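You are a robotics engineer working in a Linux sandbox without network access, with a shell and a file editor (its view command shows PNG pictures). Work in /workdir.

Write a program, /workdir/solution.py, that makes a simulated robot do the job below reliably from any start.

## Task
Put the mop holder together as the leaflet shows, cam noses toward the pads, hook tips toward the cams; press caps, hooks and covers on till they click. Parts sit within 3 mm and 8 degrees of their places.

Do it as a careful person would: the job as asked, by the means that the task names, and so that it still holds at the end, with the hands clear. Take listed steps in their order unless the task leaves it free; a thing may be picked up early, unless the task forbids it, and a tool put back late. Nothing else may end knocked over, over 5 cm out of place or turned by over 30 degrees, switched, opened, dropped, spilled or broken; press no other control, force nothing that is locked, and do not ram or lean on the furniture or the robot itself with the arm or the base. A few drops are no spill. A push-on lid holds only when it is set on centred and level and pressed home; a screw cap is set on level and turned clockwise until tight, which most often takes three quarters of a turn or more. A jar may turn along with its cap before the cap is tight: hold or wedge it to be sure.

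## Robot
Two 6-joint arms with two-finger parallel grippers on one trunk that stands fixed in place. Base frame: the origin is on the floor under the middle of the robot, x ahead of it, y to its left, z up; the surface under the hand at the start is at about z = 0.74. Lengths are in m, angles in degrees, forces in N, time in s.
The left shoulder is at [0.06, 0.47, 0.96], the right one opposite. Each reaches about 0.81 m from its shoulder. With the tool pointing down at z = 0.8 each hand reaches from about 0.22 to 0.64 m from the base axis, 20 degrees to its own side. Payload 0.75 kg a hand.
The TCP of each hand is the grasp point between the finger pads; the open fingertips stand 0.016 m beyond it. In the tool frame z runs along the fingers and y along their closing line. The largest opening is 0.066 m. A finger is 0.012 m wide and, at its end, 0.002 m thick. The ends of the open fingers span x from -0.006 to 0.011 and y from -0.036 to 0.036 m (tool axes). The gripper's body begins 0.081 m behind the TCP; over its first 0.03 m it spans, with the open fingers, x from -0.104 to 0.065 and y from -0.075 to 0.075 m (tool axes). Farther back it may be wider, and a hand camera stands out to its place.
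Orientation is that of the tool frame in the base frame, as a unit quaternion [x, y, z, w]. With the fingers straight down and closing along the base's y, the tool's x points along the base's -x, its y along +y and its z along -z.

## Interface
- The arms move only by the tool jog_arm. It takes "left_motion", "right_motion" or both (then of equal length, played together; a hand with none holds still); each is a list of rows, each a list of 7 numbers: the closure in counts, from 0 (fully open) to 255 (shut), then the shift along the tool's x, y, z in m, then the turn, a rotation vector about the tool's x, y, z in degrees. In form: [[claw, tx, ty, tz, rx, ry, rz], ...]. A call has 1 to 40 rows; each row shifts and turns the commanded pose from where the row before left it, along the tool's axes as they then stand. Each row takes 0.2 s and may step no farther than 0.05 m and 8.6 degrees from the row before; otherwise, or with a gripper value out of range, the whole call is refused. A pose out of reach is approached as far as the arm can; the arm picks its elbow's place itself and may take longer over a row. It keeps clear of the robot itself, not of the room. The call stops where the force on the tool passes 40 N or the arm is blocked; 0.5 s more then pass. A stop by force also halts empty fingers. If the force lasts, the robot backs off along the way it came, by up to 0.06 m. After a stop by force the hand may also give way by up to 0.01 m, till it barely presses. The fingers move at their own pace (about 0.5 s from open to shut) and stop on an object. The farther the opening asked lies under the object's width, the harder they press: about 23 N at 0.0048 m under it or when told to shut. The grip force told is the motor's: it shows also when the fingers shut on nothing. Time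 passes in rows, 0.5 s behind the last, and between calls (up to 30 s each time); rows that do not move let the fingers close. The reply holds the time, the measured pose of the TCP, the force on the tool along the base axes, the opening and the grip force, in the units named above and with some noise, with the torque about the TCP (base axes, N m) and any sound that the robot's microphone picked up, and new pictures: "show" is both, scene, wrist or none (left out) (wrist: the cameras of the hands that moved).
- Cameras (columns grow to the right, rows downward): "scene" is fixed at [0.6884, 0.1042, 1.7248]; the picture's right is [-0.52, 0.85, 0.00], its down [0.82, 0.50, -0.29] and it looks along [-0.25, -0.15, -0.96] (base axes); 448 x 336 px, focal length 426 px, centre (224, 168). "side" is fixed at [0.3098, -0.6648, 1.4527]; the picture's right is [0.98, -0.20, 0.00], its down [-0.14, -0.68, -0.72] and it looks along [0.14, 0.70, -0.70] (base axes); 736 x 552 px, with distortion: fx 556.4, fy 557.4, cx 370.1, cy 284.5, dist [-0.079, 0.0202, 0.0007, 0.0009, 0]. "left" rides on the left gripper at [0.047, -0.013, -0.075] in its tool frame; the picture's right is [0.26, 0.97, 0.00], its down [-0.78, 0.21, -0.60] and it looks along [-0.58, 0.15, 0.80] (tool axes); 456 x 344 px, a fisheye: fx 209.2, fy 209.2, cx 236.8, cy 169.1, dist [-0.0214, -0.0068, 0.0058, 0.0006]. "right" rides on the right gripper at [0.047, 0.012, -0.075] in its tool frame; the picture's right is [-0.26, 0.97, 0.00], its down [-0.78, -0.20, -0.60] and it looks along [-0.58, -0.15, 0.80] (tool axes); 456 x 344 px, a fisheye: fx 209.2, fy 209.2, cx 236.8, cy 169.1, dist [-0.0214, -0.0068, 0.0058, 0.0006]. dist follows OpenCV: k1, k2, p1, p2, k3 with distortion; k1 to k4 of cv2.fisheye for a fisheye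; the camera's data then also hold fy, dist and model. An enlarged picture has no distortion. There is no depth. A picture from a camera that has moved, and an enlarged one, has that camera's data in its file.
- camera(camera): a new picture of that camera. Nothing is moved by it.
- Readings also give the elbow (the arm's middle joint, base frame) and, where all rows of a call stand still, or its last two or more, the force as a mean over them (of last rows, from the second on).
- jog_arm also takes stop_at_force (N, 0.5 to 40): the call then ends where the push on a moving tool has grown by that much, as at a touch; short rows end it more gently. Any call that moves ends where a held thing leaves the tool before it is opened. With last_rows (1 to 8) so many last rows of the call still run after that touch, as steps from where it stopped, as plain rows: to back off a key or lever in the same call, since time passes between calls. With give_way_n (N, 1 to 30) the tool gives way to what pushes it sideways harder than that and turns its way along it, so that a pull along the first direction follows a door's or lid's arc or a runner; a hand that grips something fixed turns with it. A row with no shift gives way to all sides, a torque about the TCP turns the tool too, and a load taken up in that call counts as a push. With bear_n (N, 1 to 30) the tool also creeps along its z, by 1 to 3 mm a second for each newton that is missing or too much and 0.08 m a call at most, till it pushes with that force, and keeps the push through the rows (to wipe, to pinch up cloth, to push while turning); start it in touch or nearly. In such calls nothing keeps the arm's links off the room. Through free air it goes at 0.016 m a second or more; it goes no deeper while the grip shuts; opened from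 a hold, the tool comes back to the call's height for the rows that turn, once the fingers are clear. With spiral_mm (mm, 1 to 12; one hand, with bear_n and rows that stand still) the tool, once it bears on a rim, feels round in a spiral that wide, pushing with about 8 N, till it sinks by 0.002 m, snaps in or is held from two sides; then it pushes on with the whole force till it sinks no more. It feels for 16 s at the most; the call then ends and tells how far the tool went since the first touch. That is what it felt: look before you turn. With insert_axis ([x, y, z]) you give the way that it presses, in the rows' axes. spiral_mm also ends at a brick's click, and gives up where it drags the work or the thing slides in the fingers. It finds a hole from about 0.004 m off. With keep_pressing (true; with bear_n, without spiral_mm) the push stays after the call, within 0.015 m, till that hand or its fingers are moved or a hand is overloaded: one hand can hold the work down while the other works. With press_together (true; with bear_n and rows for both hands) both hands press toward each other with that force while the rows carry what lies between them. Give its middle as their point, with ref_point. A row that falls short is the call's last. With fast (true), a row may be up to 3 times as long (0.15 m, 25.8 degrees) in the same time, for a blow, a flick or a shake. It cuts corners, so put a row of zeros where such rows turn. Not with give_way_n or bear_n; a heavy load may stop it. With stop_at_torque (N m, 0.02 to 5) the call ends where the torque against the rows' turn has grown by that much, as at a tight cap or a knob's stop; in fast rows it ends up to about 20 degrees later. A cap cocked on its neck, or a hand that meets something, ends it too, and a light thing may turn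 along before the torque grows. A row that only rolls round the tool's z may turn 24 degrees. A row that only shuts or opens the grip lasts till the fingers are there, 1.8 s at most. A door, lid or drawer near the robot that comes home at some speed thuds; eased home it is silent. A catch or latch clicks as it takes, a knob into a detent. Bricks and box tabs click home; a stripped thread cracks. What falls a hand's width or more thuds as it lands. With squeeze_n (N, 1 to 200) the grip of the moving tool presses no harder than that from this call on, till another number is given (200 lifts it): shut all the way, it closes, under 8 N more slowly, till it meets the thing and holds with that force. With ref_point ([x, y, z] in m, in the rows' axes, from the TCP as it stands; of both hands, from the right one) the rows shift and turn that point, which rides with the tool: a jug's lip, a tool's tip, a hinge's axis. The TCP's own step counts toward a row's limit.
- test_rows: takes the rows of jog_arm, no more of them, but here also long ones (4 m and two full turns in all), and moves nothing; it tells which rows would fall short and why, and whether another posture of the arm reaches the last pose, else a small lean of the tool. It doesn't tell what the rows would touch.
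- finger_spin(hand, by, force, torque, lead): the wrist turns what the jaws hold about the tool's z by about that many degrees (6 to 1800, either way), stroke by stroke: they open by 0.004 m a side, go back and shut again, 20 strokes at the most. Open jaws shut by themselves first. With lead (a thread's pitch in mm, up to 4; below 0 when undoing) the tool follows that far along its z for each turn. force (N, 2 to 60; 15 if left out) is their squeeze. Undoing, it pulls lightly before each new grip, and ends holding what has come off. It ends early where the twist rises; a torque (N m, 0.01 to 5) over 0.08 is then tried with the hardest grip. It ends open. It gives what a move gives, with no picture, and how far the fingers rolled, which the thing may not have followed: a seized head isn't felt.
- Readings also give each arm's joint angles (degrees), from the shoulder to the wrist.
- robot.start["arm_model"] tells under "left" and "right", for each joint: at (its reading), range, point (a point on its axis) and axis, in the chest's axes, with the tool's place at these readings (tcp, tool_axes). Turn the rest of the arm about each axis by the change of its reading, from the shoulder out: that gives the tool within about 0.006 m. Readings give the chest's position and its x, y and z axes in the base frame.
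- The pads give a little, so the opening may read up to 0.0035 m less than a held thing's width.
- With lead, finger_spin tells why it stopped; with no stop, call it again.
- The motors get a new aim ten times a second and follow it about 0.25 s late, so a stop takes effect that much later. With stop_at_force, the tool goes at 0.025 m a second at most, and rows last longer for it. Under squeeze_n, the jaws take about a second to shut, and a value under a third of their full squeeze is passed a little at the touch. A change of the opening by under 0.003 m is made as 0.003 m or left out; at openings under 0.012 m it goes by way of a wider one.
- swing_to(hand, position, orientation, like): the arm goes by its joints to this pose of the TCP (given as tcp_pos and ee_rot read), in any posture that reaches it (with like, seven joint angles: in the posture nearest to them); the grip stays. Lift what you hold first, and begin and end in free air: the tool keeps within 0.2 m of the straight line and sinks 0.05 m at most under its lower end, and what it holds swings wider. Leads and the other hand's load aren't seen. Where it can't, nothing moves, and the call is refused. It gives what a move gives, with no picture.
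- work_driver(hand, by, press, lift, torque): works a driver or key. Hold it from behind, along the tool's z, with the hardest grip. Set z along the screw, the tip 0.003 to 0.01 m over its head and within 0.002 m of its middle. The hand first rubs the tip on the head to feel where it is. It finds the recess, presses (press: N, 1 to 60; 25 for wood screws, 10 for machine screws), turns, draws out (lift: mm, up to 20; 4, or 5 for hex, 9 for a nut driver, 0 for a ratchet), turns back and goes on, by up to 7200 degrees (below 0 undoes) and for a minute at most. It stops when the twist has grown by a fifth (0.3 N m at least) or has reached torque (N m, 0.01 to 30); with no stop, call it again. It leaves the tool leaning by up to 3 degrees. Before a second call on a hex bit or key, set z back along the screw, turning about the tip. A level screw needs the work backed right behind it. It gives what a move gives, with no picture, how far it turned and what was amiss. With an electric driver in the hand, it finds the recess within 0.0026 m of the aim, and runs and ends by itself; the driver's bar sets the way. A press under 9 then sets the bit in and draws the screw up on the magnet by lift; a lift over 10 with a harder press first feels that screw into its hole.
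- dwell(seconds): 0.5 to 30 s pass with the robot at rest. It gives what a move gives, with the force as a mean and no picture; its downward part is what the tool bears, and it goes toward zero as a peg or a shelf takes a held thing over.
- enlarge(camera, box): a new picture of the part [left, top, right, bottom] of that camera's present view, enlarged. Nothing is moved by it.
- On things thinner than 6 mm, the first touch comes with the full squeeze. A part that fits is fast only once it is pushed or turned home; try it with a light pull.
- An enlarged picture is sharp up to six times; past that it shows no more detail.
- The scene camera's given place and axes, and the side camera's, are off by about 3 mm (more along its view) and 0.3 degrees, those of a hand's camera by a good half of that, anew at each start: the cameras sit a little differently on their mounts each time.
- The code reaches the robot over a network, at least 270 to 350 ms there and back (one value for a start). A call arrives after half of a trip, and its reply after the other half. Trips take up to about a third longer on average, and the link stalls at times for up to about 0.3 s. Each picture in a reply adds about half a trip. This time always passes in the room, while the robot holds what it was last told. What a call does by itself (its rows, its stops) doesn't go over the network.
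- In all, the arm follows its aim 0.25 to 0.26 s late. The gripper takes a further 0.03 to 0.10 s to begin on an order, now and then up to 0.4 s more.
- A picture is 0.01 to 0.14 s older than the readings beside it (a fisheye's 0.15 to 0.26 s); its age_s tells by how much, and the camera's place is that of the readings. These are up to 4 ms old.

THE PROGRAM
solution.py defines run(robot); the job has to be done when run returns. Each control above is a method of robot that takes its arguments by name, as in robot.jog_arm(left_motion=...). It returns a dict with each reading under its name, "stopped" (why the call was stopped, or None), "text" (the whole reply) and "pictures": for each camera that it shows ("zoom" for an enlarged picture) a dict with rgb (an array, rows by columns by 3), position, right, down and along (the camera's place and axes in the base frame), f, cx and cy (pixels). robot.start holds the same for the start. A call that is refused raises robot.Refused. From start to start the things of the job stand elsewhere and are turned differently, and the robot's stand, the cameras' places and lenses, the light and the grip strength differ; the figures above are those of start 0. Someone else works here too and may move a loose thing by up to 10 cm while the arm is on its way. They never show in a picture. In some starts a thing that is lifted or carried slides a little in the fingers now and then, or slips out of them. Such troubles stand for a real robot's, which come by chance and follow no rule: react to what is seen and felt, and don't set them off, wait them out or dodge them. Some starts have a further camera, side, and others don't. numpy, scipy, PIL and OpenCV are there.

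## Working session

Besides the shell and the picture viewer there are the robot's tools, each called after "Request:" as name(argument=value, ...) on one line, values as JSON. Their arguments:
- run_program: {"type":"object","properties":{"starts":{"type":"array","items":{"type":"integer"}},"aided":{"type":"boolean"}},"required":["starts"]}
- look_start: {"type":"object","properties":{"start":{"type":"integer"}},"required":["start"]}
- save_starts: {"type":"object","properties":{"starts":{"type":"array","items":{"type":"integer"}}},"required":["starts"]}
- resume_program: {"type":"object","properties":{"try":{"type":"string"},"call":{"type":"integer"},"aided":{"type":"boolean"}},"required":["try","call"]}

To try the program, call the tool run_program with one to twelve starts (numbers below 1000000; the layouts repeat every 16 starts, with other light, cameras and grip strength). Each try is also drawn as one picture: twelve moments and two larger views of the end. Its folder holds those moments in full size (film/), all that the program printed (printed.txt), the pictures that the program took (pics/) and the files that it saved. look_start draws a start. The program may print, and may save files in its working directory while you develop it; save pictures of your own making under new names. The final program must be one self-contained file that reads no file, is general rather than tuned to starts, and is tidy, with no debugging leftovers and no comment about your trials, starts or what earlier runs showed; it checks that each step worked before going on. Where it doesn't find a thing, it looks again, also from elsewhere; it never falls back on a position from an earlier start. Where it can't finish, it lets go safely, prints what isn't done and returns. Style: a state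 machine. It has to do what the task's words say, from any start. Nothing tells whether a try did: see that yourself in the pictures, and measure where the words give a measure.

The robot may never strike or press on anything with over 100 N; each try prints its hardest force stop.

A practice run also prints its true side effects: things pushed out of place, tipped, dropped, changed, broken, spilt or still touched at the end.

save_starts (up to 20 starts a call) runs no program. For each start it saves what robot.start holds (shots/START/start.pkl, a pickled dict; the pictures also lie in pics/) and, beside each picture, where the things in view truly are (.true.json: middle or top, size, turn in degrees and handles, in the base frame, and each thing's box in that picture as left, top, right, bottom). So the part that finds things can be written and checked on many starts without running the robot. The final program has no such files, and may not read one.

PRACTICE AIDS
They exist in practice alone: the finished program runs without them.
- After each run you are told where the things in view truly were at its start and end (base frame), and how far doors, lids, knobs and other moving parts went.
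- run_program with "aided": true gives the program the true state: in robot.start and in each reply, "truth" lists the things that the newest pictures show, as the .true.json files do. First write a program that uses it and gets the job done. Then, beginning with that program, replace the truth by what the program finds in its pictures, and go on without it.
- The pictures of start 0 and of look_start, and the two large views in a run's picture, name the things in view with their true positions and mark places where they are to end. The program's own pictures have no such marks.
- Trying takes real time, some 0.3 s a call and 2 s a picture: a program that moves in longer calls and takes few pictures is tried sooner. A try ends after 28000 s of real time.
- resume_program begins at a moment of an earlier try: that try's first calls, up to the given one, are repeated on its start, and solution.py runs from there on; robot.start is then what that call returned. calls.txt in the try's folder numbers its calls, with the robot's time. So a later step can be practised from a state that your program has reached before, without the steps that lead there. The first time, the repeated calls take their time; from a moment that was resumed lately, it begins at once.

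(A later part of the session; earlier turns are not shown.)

```bash
cd /workdir/dev; ls -la; cat s10_geometry.py s20_things.py
```

```text
total 148
drwxr-xr-x 2 agent agent  4096 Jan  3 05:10 .
drwxr-xr-x 7 agent agent  4096 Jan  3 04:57 ..
-rw-r--r-- 1 agent agent 29855 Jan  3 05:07 cal1.pkl
-rw-r--r-- 1 agent agent   989 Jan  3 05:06 d1.py
-rw-r--r-- 1 agent agent  2240 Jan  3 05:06 d2.py
-rw-r--r-- 1 agent agent  1245 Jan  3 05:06 d3.py
-rw-r--r-- 1 agent agent  1835 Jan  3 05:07 d4.py
-rw-r--r-- 1 agent agent  1605 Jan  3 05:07 d5.py
-rw-r--r-- 1 agent agent  1296 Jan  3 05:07 d6.py
-rw-r--r-- 1 agent agent   922 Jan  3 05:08 d7.py
-rw-r--r-- 1 agent agent  5858 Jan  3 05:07 dims.py
-rw-r--r-- 1 agent agent  3087 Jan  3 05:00 k0.py
-rw-r--r-- 1 agent agent   375 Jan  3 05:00 kin.py
-rw-r--r-- 1 agent agent  1345 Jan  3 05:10 lib.py
-rw-r--r-- 1 agent agent  1197 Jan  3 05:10 p1.py
-rw-r--r-- 1 agent agent  1024 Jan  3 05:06 rail.pkl
-rw-r--r-- 1 agent agent  6556 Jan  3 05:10 s10_geometry.py
-rw-r--r-- 1 agent agent  7628 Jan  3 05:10 s20_things.py
-rw-r--r-- 1 agent agent  9850 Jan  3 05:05 s30_view.py
-rw-r--r-- 1 agent agent  4503 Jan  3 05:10 s40_kinematics.py
-rw-r--r-- 1 agent agent  9835 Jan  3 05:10 s50_planning.py
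-rw-r--r-- 1 agent agent  1269 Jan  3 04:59 util.py
import functools
import itertools
from dataclasses import dataclass, field

import cv2
import numpy as np
from scipy.spatial.transform import Rotation

MM = 0.001
DEG = np.pi / 180
UP = np.array([0.0, 0.0, 1.0])


# ---------------------------------------------------------------------------
# Poses: 4 x 4 matrices. A twist is a shift followed by a rotation vector.
# ---------------------------------------------------------------------------

def rot(axis, degrees):
    """Rotation matrix about x, y or z; a stack of them for an array of angles."""
    angle = np.asarray(degrees, float) * DEG
    i = "xyz".index(axis)
    j, k = (i + 1) % 3, (i + 2) % 3
    R = np.zeros(angle.shape + (3, 3))
    R[..., i, i] = 1
    R[..., j, j] = R[..., k, k] = np.cos(angle)
    R[..., k, j] = np.sin(angle)
    R[..., j, k] = -np.sin(angle)
    return R


def pose(R=np.eye(3), p=(0, 0, 0)):
    p = np.asarray(p, float)
    T = np.zeros(np.broadcast_shapes(R.shape[:-2], p.shape[:-1]) + (4, 4))
    T[..., :3, :3], T[..., :3, 3], T[..., 3, 3] = R, p, 1
    return T


def inv(T):
    return np.linalg.inv(T)


def apply(T, points):
    return np.asarray(points) @ T[:3, :3].T + T[:3, 3]


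def shifted(T, shift):
    return pose(p=shift) @ T


def unit(v):
    return v / np.maximum(np.linalg.norm(v, axis=-1, keepdims=True), 1e-12)


def from_twist(twist):
    return pose(Rotation.from_rotvec(twist[3:]).as_matrix(), twist[:3])


def to_twist(T):
    return np.concatenate([T[..., :3, 3], Rotation.from_matrix(T[..., :3, :3]).as_rotvec()], -1)


def angle_between(a, b):
    return np.arccos(np.clip(np.sum(unit(a) * unit(b), -1), -1, 1)) / DEG


def spread(mm, degrees):
    """Covariance of a twist, from the standard deviations of its shift and its turn."""
    return np.diag(np.r_[np.ones(3) * mm * MM, np.ones(3) * degrees * DEG] ** 2)


def adjoint(T):
    """Carries a twist from the frame T into the frame in which T is given."""
    A = np.zeros((6, 6))
    A[:3, :3] = A[3:, 3:] = T[:3, :3]
    A[:3, 3:] = np.cross(T[:3, 3], T[:3, :3].T).T
    return A


# ---------------------------------------------------------------------------
# Shapes: unions of convex solids, for ray casting, edge fitting and clearances
# ---------------------------------------------------------------------------

def rectangle(width, depth, z, x=0.0, y=0.0):
    corners = ((1, 1), (-1, 1), (-1, -1), (1, -1))
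    return np.array([(x + i * width / 2, y + j * depth / 2, z) for i, j in corners]) * MM


def circle(diameter, z, x=0.0, y=0.0, angles=np.arange(0, 360, 15)):
    r = diameter / 2
    return np.array([(x + r * np.cos(a), y + r * np.sin(a), z) for a in angles * DEG]) * MM


class Solid:
    """A convex solid lofted through rising rings of points, less an optional convex hole."""

    def __init__(self, colour, *rings, hole=None):
        self.colour, self.hole = np.array(colour, float), hole
        low, high = np.array(rings[:-1]), np.array(rings[1:])
        self.rings = rings = np.array(rings)
        self.points = rings.reshape(-1, 3)
        self.centre = self.points.mean(0)
        self.radius = np.linalg.norm(self.points - self.centre, axis=1).max()
        walls = unit(np.cross(np.roll(low, -1, 1) - low, high - low))
        lid = np.tile(UP, (1, rings.shape[1], 1))
        self.normals = np.vstack([walls.reshape(-1, 3), -UP, UP])
        self.offsets = np.r_[np.sum(walls * low, -1).ravel(), -rings[0, 0, 2], rings[-1, 0, 2]]
        around = (rings, np.roll(rings, -1, 1), np.vstack([-lid, walls]), np.vstack([walls, lid]))
        upward = (low, high, np.roll(walls, 1, 1), walls)
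        # Each edge: its two ends and the normals of its two faces.
        self.edges = np.vstack([np.stack(e, 2).reshape(-1, 4, 3) for e in (around, upward)])
        if hole:
            self.edges = np.vstack([self.edges, hole.edges])

    def span(self, origin, rays):
        """Where rays enter and leave the solid, and through which faces."""
        slope = rays @ self.normals.T
        slope[np.abs(slope) < 1e-12] = 1e-12
        reach = (self.offsets - self.normals @ origin) / slope
        enter, leave = np.where(slope < 0, reach, -np.inf), np.where(slope > 0, reach, np.inf)
        return enter.max(1), leave.min(1), enter.argmax(1), leave.argmin(1)

    def hit(self, origin, rays):
        """Distance to the surface along each ray, the normal there, and whether it is in the hole."""
        near, far, face, _ = self.span(origin, rays)
        normal, sunk = self.normals[face], np.zeros(len(rays), bool)
        if self.hole:
            hole_near, hole_far, _, hole_face = self.hole.span(origin, rays)
            sunk = (hole_near < near + 1e-7) & (near < hole_far)
            near = np.where(sunk, hole_far, near)
            normal[sunk] = -self.hole.normals[hole_face[sunk]]
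        return np.where((near < far - 1e-7) & (near > 0), near, np.inf), normal, sunk


def block(colour, width, depth, bottom, top, x=0.0, y=0.0, hole=None):
    rings = rectangle(width, depth, bottom, x, y), rectangle(width, depth, top, x, y)
    return Solid(colour, *rings, hole=hole)


def rod(colour, profile, x=0.0, y=0.0):
    return Solid(colour, *[circle(diameter, z, x, y) for diameter, z in profile])


class Shape:
    def __init__(self, *solids):
        self.solids = solids
        self.points = np.vstack([s.points for s in solids])
        self.edges = np.vstack([s.edges for s in solids])
        self.centre = (self.points.min(0) + self.points.max(0)) / 2
        self.radius = np.linalg.norm(self.points - self.centre, axis=1).max()


def cast(bodies, origin, rays):
    """Casts unit rays at (shape, pose) pairs: distance, shaded colour and number of the body hit."""
    depth = np.full(len(rays), np.inf)
    colour = np.full((len(rays), 3), np.nan)
    owner = np.full(len(rays), -1)
    for number, (shape, T) in enumerate(bodies):
        start, local = apply(inv(T), origin), rays @ T[:3, :3]
        for solid in shape.solids:
            offset = solid.centre - start
            close = np.flatnonzero(offset @ offset - (local @ offset) ** 2 < solid.radius ** 2)
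            if not len(close):
                continue
            distance, normal, sunk = solid.hit(start, local[close])
            first = distance < depth[close]
            light = (0.62 + 0.38 * np.clip(normal @ T[2, :3], -0.3, 1)) * np.where(sunk, 0.72, 1)
            hits = close[first]
            depth[hits], owner[hits] = distance[first], number
            colour[hits] = light[first, None] * solid.colour
    return depth, colour, owner


# ---------------------------------------------------------------------------
# The things of the job, in millimetres. The rail's frame lies on the board under
# the rail's middle: x runs from each pin to its pad, y from the hooks to the pins.
# ---------------------------------------------------------------------------

GREY, WOOD, BEIGE, BLACK = (150, 153, 157), (175, 138, 95), (160, 150, 130), (40, 40, 40)
ORANGE, GREEN, RED, BLUE = (215, 105, 25), (45, 135, 50), (195, 60, 55), (65, 120, 185)

BOARD_LEVEL = 0.749
BOARD_LOW, BOARD_HIGH = np.array([-420, -205]) * MM, np.array([420, 145]) * MM
PINS = [(x, 16) for x in (-120, -20, 80)]
POCKETS = [(x, 14) for x in (-67, 33, 133)]
SOCKETS = [(x, -30) for x in (-120, -20, 80)]
BOSSES = [(-167, 0), (167, 0)]
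STAND_HOLES = [(x, -100) for x in (180, 240, 300)]


def make_rail():
    solids = [block(GREY, 379.6, 89.6, 0.4, 7.9)]
    for at in PINS:
        solids.append(rod(GREY, [(9.9, 7.9), (9.9, 31.2), (9.2, 32.6)], *at))
        solids.append(rod(GREY, [(5.6, 32.6), (5.6, 38.8), (3.1, 41.1)], *at))
    for at in POCKETS:
        hole = block(GREY, 13.2, 37.2, 8, 17.7, *at)
        solids.append(block(GREY, 18.6, 42.7, 7.9, 17.7, *at, hole=hole))
    for at in SOCKETS:
        hole = block(GREY, 9, 9, 8, 15.8, *at)
        solids.append(block(GREY, 15.7, 15.7, 7.9, 15.8, *at, hole=hole))
        solids.append(block((66, 67, 69), 9.2, 9.2, 7.9, 8.1, *at))
    for x, y in BOSSES:
        sizes = (15.8, 47.9, 7.9), (15.8, 47.9, 14.2), (13.1, 45.1, 17.3)
        solids.append(Solid(GREY, *[rectangle(*size, x, y) for size in sizes]))
        solids += [rod((70, 70, 70), [(6, 17), (6, 17.35)], x, screw) for screw in (-13, 13)]
    return Shape(*solids)


def make_bench():
    """The hooks' stand, the brackets round the rail, the board and the table."""
    solids = [block(WOOD, 160, 28, 0, 14, *STAND_HOLES[1])]
    for i, j in itertools.product((-1, 1), repeat=2):
        solids.append(block(BLACK, 29, 8, 0, 6, i * 184.5, j * 50))
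        solids.append(block(BLACK, 8, 29, 0, 6, i * 195, j * 39.5))
    board, table = block(WOOD, 840, 350, -9, 0, 0, -30), block(BEIGE, 2000, 540, -30, -9, 0, 20)
    return Shape(*solids, board, table)


def make_cam():
    def ring(z):
        return np.vstack([circle(15.7, z, 17, 0, np.linspace(-69.3, 69.3, 11)),
                          circle(27.7, z, 0, 0, np.linspace(69.3, 290.7, 17))])
    bore = rod(ORANGE, [(10.9, 0.3), (10.9, 23.7)])
    return Shape(Solid(ORANGE, ring(0.3), ring(23.7), hole=bore))


def make_pad():
    sizes = (9, 32.7, 0.3), (12, 35.8, 3.4), (12, 35.8, 27.7)
    return Shape(Solid(BLACK, *[rectangle(*size) for size in sizes]))


def make_cap():
    rings = [circle(*size) for size in ((20.9, 0.2), (20.9, 11.6), (11, 13.3), (1, 14))]
    return Shape(Solid(GREEN, *rings, hole=rod(GREEN, [(6.6, 0.2), (6.6, 9)])))


def make_hook():
    peg = Solid(BLUE, rectangle(5, 5, 0), rectangle(7.8, 7.8, 3), rectangle(7.8, 7.8, 11))
    return Shape(peg, block(BLUE, 11.5, 11.7, 11, 13), block(BLUE, 11.3, 7.8, 13, 54.2),
                 block(BLUE, 11.4, 19.6, 54.2, 60.7, 0, 5.9))


def make_cover():
    return Shape(block(RED, 24.5, 57, 0.1, 14.9, hole=block(RED, 17, 49, 0.1, 11)))


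RAIL, BENCH = make_rail(), make_bench()


def finger_shape(gap):
    """The tapering ends of both fingers, in the tool's frame."""
    half = gap / MM / 2
    return Shape(*[Solid(BLACK, rectangle(35.8, 18.1, -30, -1.6, s * (half + 13.65)),
                         rectangle(10.1, 1.5, 16, 2, s * (half + 0.75))) for s in (-1, 1)])


def palm_shape(gap):
    """The rest of the hand but for its camera: knuckles, slide, wrist and the housing at its back."""
    knuckle = (42, -81, -6), (56, -45, -3), (56, -37, -3), (40, -29, -2)
    solids = [Solid(BLACK, *[rectangle(width, 22, z, x, s * (gap / MM / 2 + 16))
                             for width, z, x in knuckle]) for s in (-1, 1)]
    housing = (22, -138, -76), (58, -113, -89), (8, -91, -103)
    solids.append(Solid(BLACK, *[rectangle(width, 44, z, x) for width, z, x in housing]))
    return Shape(*solids, block(BLACK, 70, 150, -113, -81, -6), block(BLACK, 66, 56, -225, -113, -3),
                 block(BLACK, 40, 30, -135, -113, -52))


def camera_shape(side):
    y = 14.5 if side == "right" else -14.5
    return Shape(Solid(BLACK, rectangle(6, 18, -71.5, 54, y), rectangle(24, 22, -83, 53, y),
                       rectangle(8, 18, -95, 52, y)))


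PINCH = np.array([2, 0, 14]) * MM   # where the fingertips bear on a thing, in the tool's frame


@dataclass
class Grip:
    """A way to pinch a part; at heading 0 the fingers close along its y."""
    heading: float
    point: tuple
    width: float
    cost: float = 0.0
    tilts: tuple = (0, 180)   # least and greatest lean of the tool from the part's axis


@dataclass(eq=False)
class Kind:
    name: str
    shape: Shape
    places: list        # of its seats on the rail
    level: float        # of its foot when it is seated
    entry: float        # how far above that it first meets the rail
    turns: tuple        # turns about its axis that leave it the same
    rests: list         # how it can lie on a flat top
    grips: list
    clicks: bool
    grasps: np.ndarray = field(init=False)   # tool poses in the part's frame
    widths: np.ndarray = field(init=False)
    costs: np.ndarray = field(init=False)

    def __post_init__(self):
        found = []
        for grip, flip, tilt in itertools.product(self.grips, (0, 180), range(-175, 181, 5)):
            if grip.tilts[0] <= abs(tilt) <= grip.tilts[1]:
                R = rot("z", grip.heading + flip) @ rot("y", 180 - tilt)
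                found.append((pose(R, np.array(grip.point) * MM - R @ PINCH), grip.width * MM, grip.cost))
        self.grasps, self.widths, self.costs = (np.array(column) for column in zip(*found))

    def lying(self, R, centre, level):
        """Its pose when it is turned by R, has its centre over this point and stands on this level."""
        turned = self.shape.points @ R.T
        return pose(R, [*(centre[:2] - (R @ self.shape.centre)[:2]), level - turned[:, 2].min()])


UPRIGHT, UPSIDE_DOWN = np.eye(3), rot("x", 180)

CAM = Kind("cam", make_cam(), PINS, 8, 33, (0,), [UPRIGHT, rot("x", 90) @ rot("z", -20.7)],
           [Grip(heading, (0, 0, 12), 28, abs(heading) / 30) for heading in (-16, -8, 0, 8, 16)]
           + [Grip(90, (5.5, 0, 12), 39, 2.0)], clicks=False)
PAD = Kind("pad", make_pad(), POCKETS, 8, 10, (0, 180),
           [UPRIGHT, rot("y", 90), rot("x", 90), UPSIDE_DOWN],
           [Grip(0, (0, 0, 17.5), 36)]
           + [Grip(90, (0, y, 17.5), 12, 0.5 + abs(y) / 12) for y in (-9, 0, 9)], clicks=False)
CAP = Kind("cap", make_cap(), PINS, 32.6, 8.5, tuple(range(0, 360, 15)),
           [UPRIGHT, rot("x", 90), UPSIDE_DOWN],
           [Grip(heading, (0, 0, z), 21, cost)
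            for heading in range(0, 180, 15) for z, cost in ((5.5, 0.0), (7, 0.4))], clicks=True)
HOOK = Kind("hook", make_hook(), SOCKETS, 5, 11, (0,),
            [rot("y", 90), rot("y", -90), rot("x", 92.3), rot("x", -76.7)],
            [Grip(90, (0, 0, z), 12, abs(z - 34) / 20) for z in (26, 34, 44)]
            + [Grip(0, (0, 0, 28), 8, 1.5, tilts=(45, 135))], clicks=True)
COVER = Kind("cover", make_cover(), BOSSES, 8, 9.4, (0, 180),
             [UPRIGHT, rot("y", 90), UPSIDE_DOWN],
             [Grip(90, (0, y, z), 25, abs(y) / 12 + (z - 6) / 6)
              for y in (-16, -8, 0, 8, 16) for z in (6, 8.5)]
             + [Grip(0, (0, 0, 7.5), 58, 1.0)], clicks=True)

KINDS = (CAM, PAD, CAP, HOOK, COVER)
LEAFLET_STEPS = ((CAM, PAD), (CAP,), (HOOK, COVER))
```

```bash
cd /workdir/dev; cat s30_view.py s40_kinematics.py
```

```text
# ---------------------------------------------------------------------------
# Pictures, and fitting a shape's edges to them
# ---------------------------------------------------------------------------

class View:
    """A picture with its lens. T is the camera's pose: x right, y down, z along its view."""

    def __init__(self, picture):
        self.rgb = np.asarray(picture["rgb"], np.float32)
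        axes = np.column_stack([picture[k] for k in ("right", "down", "along")])
        self.T = pose(Rotation.from_matrix(axes).as_matrix(), picture["position"])
        self.focal = np.array([picture["f"], picture.get("fy") or picture["f"]], float)
        self.middle = np.array([picture["cx"], picture["cy"]], float) - 0.5
        self.size = np.array(self.rgb.shape[1::-1])
        self.fisheye = picture.get("model") == "fisheye"
        self.dist = picture.get("dist")
        self.smooth = cv2.GaussianBlur(self.rgb, (0, 0), 0.7)

    def _radius(self, angle):
        """Distance from the picture's middle, in focal lengths, of a ray at this angle."""
        if self.fisheye:
            return angle * (1 + sum(k * angle ** (2 * i + 2) for i, k in enumerate(self.dist)))
        r = np.tan(np.minimum(angle, 1.4))
        if self.dist is None:
            return r
        square = np.minimum(r * r, 1)
        return r * (1 + self.dist[0] * square + self.dist[1] * square ** 2)

    def pixels(self, local):
        """Pixels of points given in the camera's frame."""
        off = np.maximum(np.hypot(local[..., 0], local[..., 1]), 1e-12)
        scale = self._radius(np.arctan2(off, local[..., 2])) / off
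        return self.middle + self.focal * local[..., :2] * scale[..., None]

    def project(self, points):
        return self.pixels(apply(inv(self.T), points))

    def rays(self, pixels):
        flat = (np.asarray(pixels, float) - self.middle) / self.focal
        angles = np.linspace(0, 1.4, 2000)
        angle = np.interp(np.linalg.norm(flat, axis=-1), self._radius(angles), angles)[..., None]
        return np.concatenate([unit(flat) * np.sin(angle), np.cos(angle)], -1) @ self.T[:3, :3].T

    def on_level(self, pixels, z):
        rays, origin = self.rays(pixels), self.T[:3, 3]
        return origin + rays * ((z - origin[2]) / np.minimum(rays[..., 2:], -1e-6))

    def shows(self, pixels, border=3):
        inside = np.all((pixels >= border) & (pixels <= self.size - 1 - border), -1)
        if self.fisheye:
            inside &= np.linalg.norm((pixels - self.middle) / self.focal, axis=-1) < 1.02
        return inside

    def scale_at(self, point):
        """Pixels per metre at a point."""
        return self.focal[0] / np.linalg.norm(point - self.T[:3, 3])


def sample(image, pixels):
    grid = np.ascontiguousarray(pixels, np.float32)
    return cv2.remap(image, grid, None, cv2.INTER_LINEAR, borderMode=cv2.BORDER_REPLICATE)


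def tint(rgb):
    """Colour as (brightness, redness, blueness), scaled so that shading counts for little."""
    total = rgb.sum(-1) + 45
    red, green, blue = np.moveaxis(rgb, -1, 0)
    return np.stack([0.16 * np.log(total), (red - green) / total, (blue - green) / total], -1)


@dataclass
class EdgePoints:
    local: np.ndarray     # in the shape's frame
    pixels: np.ndarray
    normals: np.ndarray   # across the edge, in the picture
    before: np.ndarray    # expected tints on its two sides
    after: np.ndarray


def visible_edges(view, shape, T, others, spacing=4.0):
    """Points on those edges of a shape that the view should show."""
    eye = apply(inv(T), view.T[:3, 3])
    a, b, left, right = np.moveaxis(shape.edges, 1, 0)
    outline = np.sum((eye - a) * left, 1) * np.sum((eye - a) * right, 1) < 0
    keep = outline | (np.sum(left * right, 1) < 0.8)
    a, b = a[keep], b[keep]
    length = np.linalg.norm(view.project(apply(T, a)) - view.project(apply(T, b)), axis=1)
    total = np.r_[0, np.cumsum(np.clip(length, 1e-3, 1500))]
    along = np.interp(np.arange(spacing / 2, total[-1], spacing), total, np.arange(len(total)))
    edge = along.astype(int)
    local = a[edge] + (b - a)[edge] * (along % 1)[:, None]
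    pixels = view.project(apply(T, local))
    shown = view.shows(pixels, 5)
    local, pixels, edge = local[shown], pixels[shown], edge[shown]
    tangents = unit(view.project(apply(T, local + 1e-4 * unit(b - a)[edge])) - pixels)
    normals = tangents[:, ::-1] * (1, -1)
    sight = apply(T, local) - view.T[:3, 3]
    rays = np.vstack([unit(sight)] + [view.rays(pixels + s * normals) for s in (-1.5, 1.5)])
    depth, colour, _ = cast([(shape, T)] + others, view.T[:3, 3], rays)
    _, before, after = np.split(tint(colour), 3)
    in_front = depth.reshape(3, -1) - np.linalg.norm(sight, axis=1)
    keep = (in_front[0] > -1.0 * MM) & (in_front.min(0) > -8 * MM)
    keep &= np.nan_to_num(np.linalg.norm(after - before, axis=1)) > 0.02
    return EdgePoints(local[keep], pixels[keep], normals[keep], before[keep], after[keep])


def contrast(view, edges, pixels):
    """How well the picture shows each edge point's expected step at pixels[point, trial]: 0 to 1."""
    across = 2.0 * edges.normals[:, None]
    before, after = (tint(sample(view.smooth, pixels + s * across)) for s in (-1, 1))
    expected = (edges.after - edges.before)[:, None]
    step = np.sum((after - before) * expected, -1) / np.sum(expected ** 2, -1)
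    hue_error = sum(np.sum((seen - meant[:, None])[..., 1:] ** 2, -1)
                    for seen, meant in ((before, edges.before), (after, edges.after)))
    allowed = 0.12 ** 2 + 0.3 * np.sum(edges.before[:, 1:] ** 2 + edges.after[:, 1:] ** 2, 1)
    return np.clip(step / 0.7, 0, 1) / (1 + (hue_error / allowed[:, None]) ** 2)


def edge_candidates(view, edges, reach):
    """The strongest steps across each edge point: their offsets in pixels and their quality."""
    offsets = np.arange(-reach - 1, reach + 1.1, 0.5)
    line = edges.pixels[:, None] + offsets[:, None] * edges.normals[:, None]
    tangent = (edges.normals[:, ::-1] * (1, -1))[:, None]
    profile = sum(sample(view.smooth, line + s * tangent) for s in (-1.3, 0, 1.3)) / 3
    slope = np.linalg.norm(profile[:, 2:] - profile[:, :-2], axis=-1)
    left, middle, right = slope[:, :-2], slope[:, 1:-1], slope[:, 2:]
    peak = (middle >= left) & (middle > right)
    exact = offsets[2:-2] + 0.25 * (right - left) / np.maximum(2 * middle - left - right, 1e-6)
    quality = peak * contrast(view, edges, line[:, 2:-2]) * middle / (middle + 3)
    best = np.argsort(-quality, 1)[:, :3]
    return np.take_along_axis(exact * peak, best, 1), np.take_along_axis(quality, best, 1)


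def pixel_jacobian(view, T, local):
    """Pixel motion of points per unit of each twist component of their shape: [point, 2, 6]."""
    base = view.project(apply(T, local))
    moved = [view.project(apply(T @ from_twist(step), local)) for step in np.eye(6) * 1e-6]
    return (np.stack(moved, -1) - base[..., None]) / 1e-6


def search_pose(view, edges, T, covariance, trials):
    """The twist, within the covariance, that lays the edges best on the picture's."""
    pick = slice(None, None, 1 + len(edges.local) // 220)
    edges = EdgePoints(*(values[pick] for values in vars(edges).values()))
    root = np.linalg.cholesky(covariance)
    motion = pixel_jacobian(view, T, edges.local) @ root
    random = np.random.default_rng(0)
    seeds = np.zeros((1, 6))
    for width, count in ((1.2, trials), (0.35, trials // 3), (0.15, trials // 4), (0.06, 200)):
        tried = seeds[np.arange(count) % len(seeds)] + width * random.normal(size=(count, 6))
        tried = np.vstack([seeds, tried])
        pixels = edges.pixels[:, None] + np.swapaxes(motion @ tried.T, 1, 2)
        score = contrast(view, edges, pixels).mean(0) - 0.002 * np.sum(tried ** 2, 1)
        seeds = tried[np.argsort(-score)[:8]]
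    return root @ seeds[0]


@dataclass
class Fit:
    T: np.ndarray
    information: np.ndarray   # of a twist in the shape's frame, from the picture alone
    pull: np.ndarray          # information times the twist that the picture alone would still add
    support: float            # share of the expected edge points that were found
    count: int


def fit_shape(view, shape, guess, covariance, others, attached=(), trials=900):
    """Fits the pose of a shape to the picture, starting from a guess with this covariance.

    others are bodies that stay put; attached ones (posed as at the guess) move with the shape.
    """
    def edges_at(T):
        along = [(body, T @ inv(guess) @ at) for body, at in attached]
        return visible_edges(view, shape, T, list(others) + along)

    nothing = Fit(guess, np.zeros((6, 6)), np.zeros(6), 0.0, 0)
    T, prior = guess, np.linalg.inv(covariance)
    edges = edges_at(T)
    if len(edges.local) < 12:
        return nothing
    T = T @ from_twist(search_pose(view, edges, T, covariance, trials))
    for widths in ((4.0, 3.0, 2.0), (2.0, 1.4, 1.0), (1.0, 0.8, 0.8)):
        edges = edges_at(T)
        if len(edges.local) < 12:
            return nothing
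        offsets, quality = edge_candidates(view, edges, 2 * widths[0] + 1)
        J = np.einsum("pi,pij->pj", edges.normals, pixel_jacobian(view, T, edges.local))
        so_far, step = to_twist(inv(guess) @ T), np.zeros(6)
        rows = np.arange(len(J))
        for width in np.repeat(widths, 2):
            weights = quality * np.exp(-0.5 * ((offsets - (J @ step)[:, None]) / width) ** 2)
            best = weights.argmax(1)
            weight, offset = weights[rows, best], offsets[rows, best]
            information = J.T @ (weight[:, None] * J)
            step = np.linalg.solve(information + prior, J.T @ (weight * offset) - prior @ so_far)
        T = T @ from_twist(step)
    found = weight > 0.12
    pull = J.T @ (weight * (offset - J @ step))
    return Fit(T, information, pull, found.mean(), int(found.sum()))


# ---------------------------------------------------------------------------
# The arm's geometry, and how the hand's true pose differs from its readings
# ---------------------------------------------------------------------------

UPPER_ARM = np.array([0.0595, 0.0, 0.3])
FOREARM, WRIST_TO_TCP = 0.3, 0.1997
STRAIGHT_ELBOW = np.arctan2(UPPER_ARM[0], UPPER_ARM[2]) / DEG
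JOINT_LOW = np.array([-100, -60, 17, -110, 10, -168])
JOINT_HIGH = np.array([110, 67, 160, 110, 122, 168])


class Chain:
    """One arm as its motors read it. Joints are in degrees; all methods take stacks, too."""

    def __init__(self, side, shoulder):
        self.shoulder = shoulder
        self.signs = np.where([1, 0, 0, 1, 0, 1], 1.0 if side == "right" else -1.0, 1.0)

    def frames(self, joints):
        """Poses of the elbow, the wrist and the tool."""
        q = np.moveaxis(joints * self.signs, -1, 0)
        elbow = pose(rot("z", q[0]) @ rot("y", q[1]), self.shoulder) @ pose(rot("y", q[2]), UPPER_ARM)
        wrist = elbow @ pose(rot("z", q[3]) @ rot("y", q[4]) @ rot("z", q[5]), FOREARM * UP)
        return elbow, wrist, wrist @ pose(p=WRIST_TO_TCP * UP)

    def tool(self, joints):
        return self.frames(joints)[2]

    def joints(self, T):
        """Joints for a tool pose; out of reach, the arm points straight at it."""
        x, y, z = np.moveaxis(T[..., :3, 3] - WRIST_TO_TCP * T[..., :3, 2] - self.shoulder, -1, 0)
        upper = np.linalg.norm(UPPER_ARM)
        cosine = (x * x + y * y + z * z - upper ** 2 - FOREARM ** 2) / (2 * upper * FOREARM)
        bend = np.arccos(np.clip(cosine, -1, 1))
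        lag = np.arctan2(FOREARM * np.sin(bend), upper + FOREARM * np.cos(bend))
        waist = np.arctan2(y, x) / DEG
        shoulder = (np.arctan2(np.hypot(x, y), z) - lag) / DEG - STRAIGHT_ELBOW
        elbow = bend / DEG + STRAIGHT_ELBOW
        W = rot("y", -shoulder - elbow) @ rot("z", -waist) @ T[..., :3, :3]
        wrist = [np.arctan2(W[..., 1, 2], W[..., 0, 2]), np.arccos(np.clip(W[..., 2, 2], -1, 1)),
                 np.arctan2(W[..., 2, 1], -W[..., 2, 0])]
        return np.stack([waist, shoulder, elbow] + [a / DEG for a in wrist], -1) * self.signs


class Calibration:
    """Kalman estimate of the errors of joint zeros, joint scales, the arm's base and its tool."""

    def __init__(self, chain):
        self.chain = chain
        self.values = np.zeros(24)
        deviations = np.r_[1, 1, 1, 2.5, 2.5, 2.5, [0.004] * 6,
                           [4 * MM] * 3, [0.3 * DEG] * 3, [2 * MM] * 3, [0.5 * DEG] * 3]
        self.covariance = np.diag(deviations ** 2)
        self.drift = 2e-4 * self.covariance

    def hand(self, joints, values=None):
        zero, scale, base, tool = np.split(self.values if values is None else values, 4)
        return from_twist(base) @ self.chain.tool(joints * (1 + scale) + zero) @ from_twist(tool)

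    def joints(self, T):
        zero, scale, base, tool = np.split(self.values, 4)
        return (self.chain.joints(inv(from_twist(base)) @ T @ inv(from_twist(tool))) - zero) / (1 + scale)

    def _jacobian(self, joints):
        moved = np.array([self.hand(joints, self.values + step) for step in np.eye(24) * 1e-6])
        return to_twist(inv(self.hand(joints)) @ moved).T / 1e-6

    def doubt(self, joints):
        """Covariance of the hand's predicted pose, as a twist in its own frame."""
        H = self._jacobian(joints)
        return H @ self.covariance @ H.T + spread(0.8, 0.25)

    def learn(self, joints, seen, covariance):
        H = self._jacobian(joints)
        total = H @ self.covariance @ H.T + covariance + spread(0.5, 0.15)
        gain = self.covariance @ H.T @ np.linalg.inv(total)
        self.values = self.values + gain @ to_twist(inv(self.hand(joints)) @ seen)
        self.covariance = self.covariance - gain @ H @ self.covariance + self.drift


def within_limits(joints, margin=0.0):
    return np.all((joints >= JOINT_LOW + margin) & (joints <= JOINT_HIGH - margin), -1)


def posture_cost(calibration, T):
    """How awkward hand poses are for an arm; infinite where it can't take them."""
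    q = calibration.joints(T)
    lean = angle_between(T[..., :3, 2], -UP)
    cost = (lean / 35) ** 2 + (np.maximum(50 - q[..., 2], 0) / 16) ** 2
    cost += (np.maximum(q[..., 1] - 58, 0) / 6) ** 2 + (np.maximum(30 - q[..., 4], 0) / 12) ** 2
    cost += (q[..., 5] / 250) ** 2 + (np.maximum(np.abs(q[..., 5]) - 150, 0) / 12) ** 2
    return np.where(within_limits(q) & (lean < 62), cost, np.inf)
```

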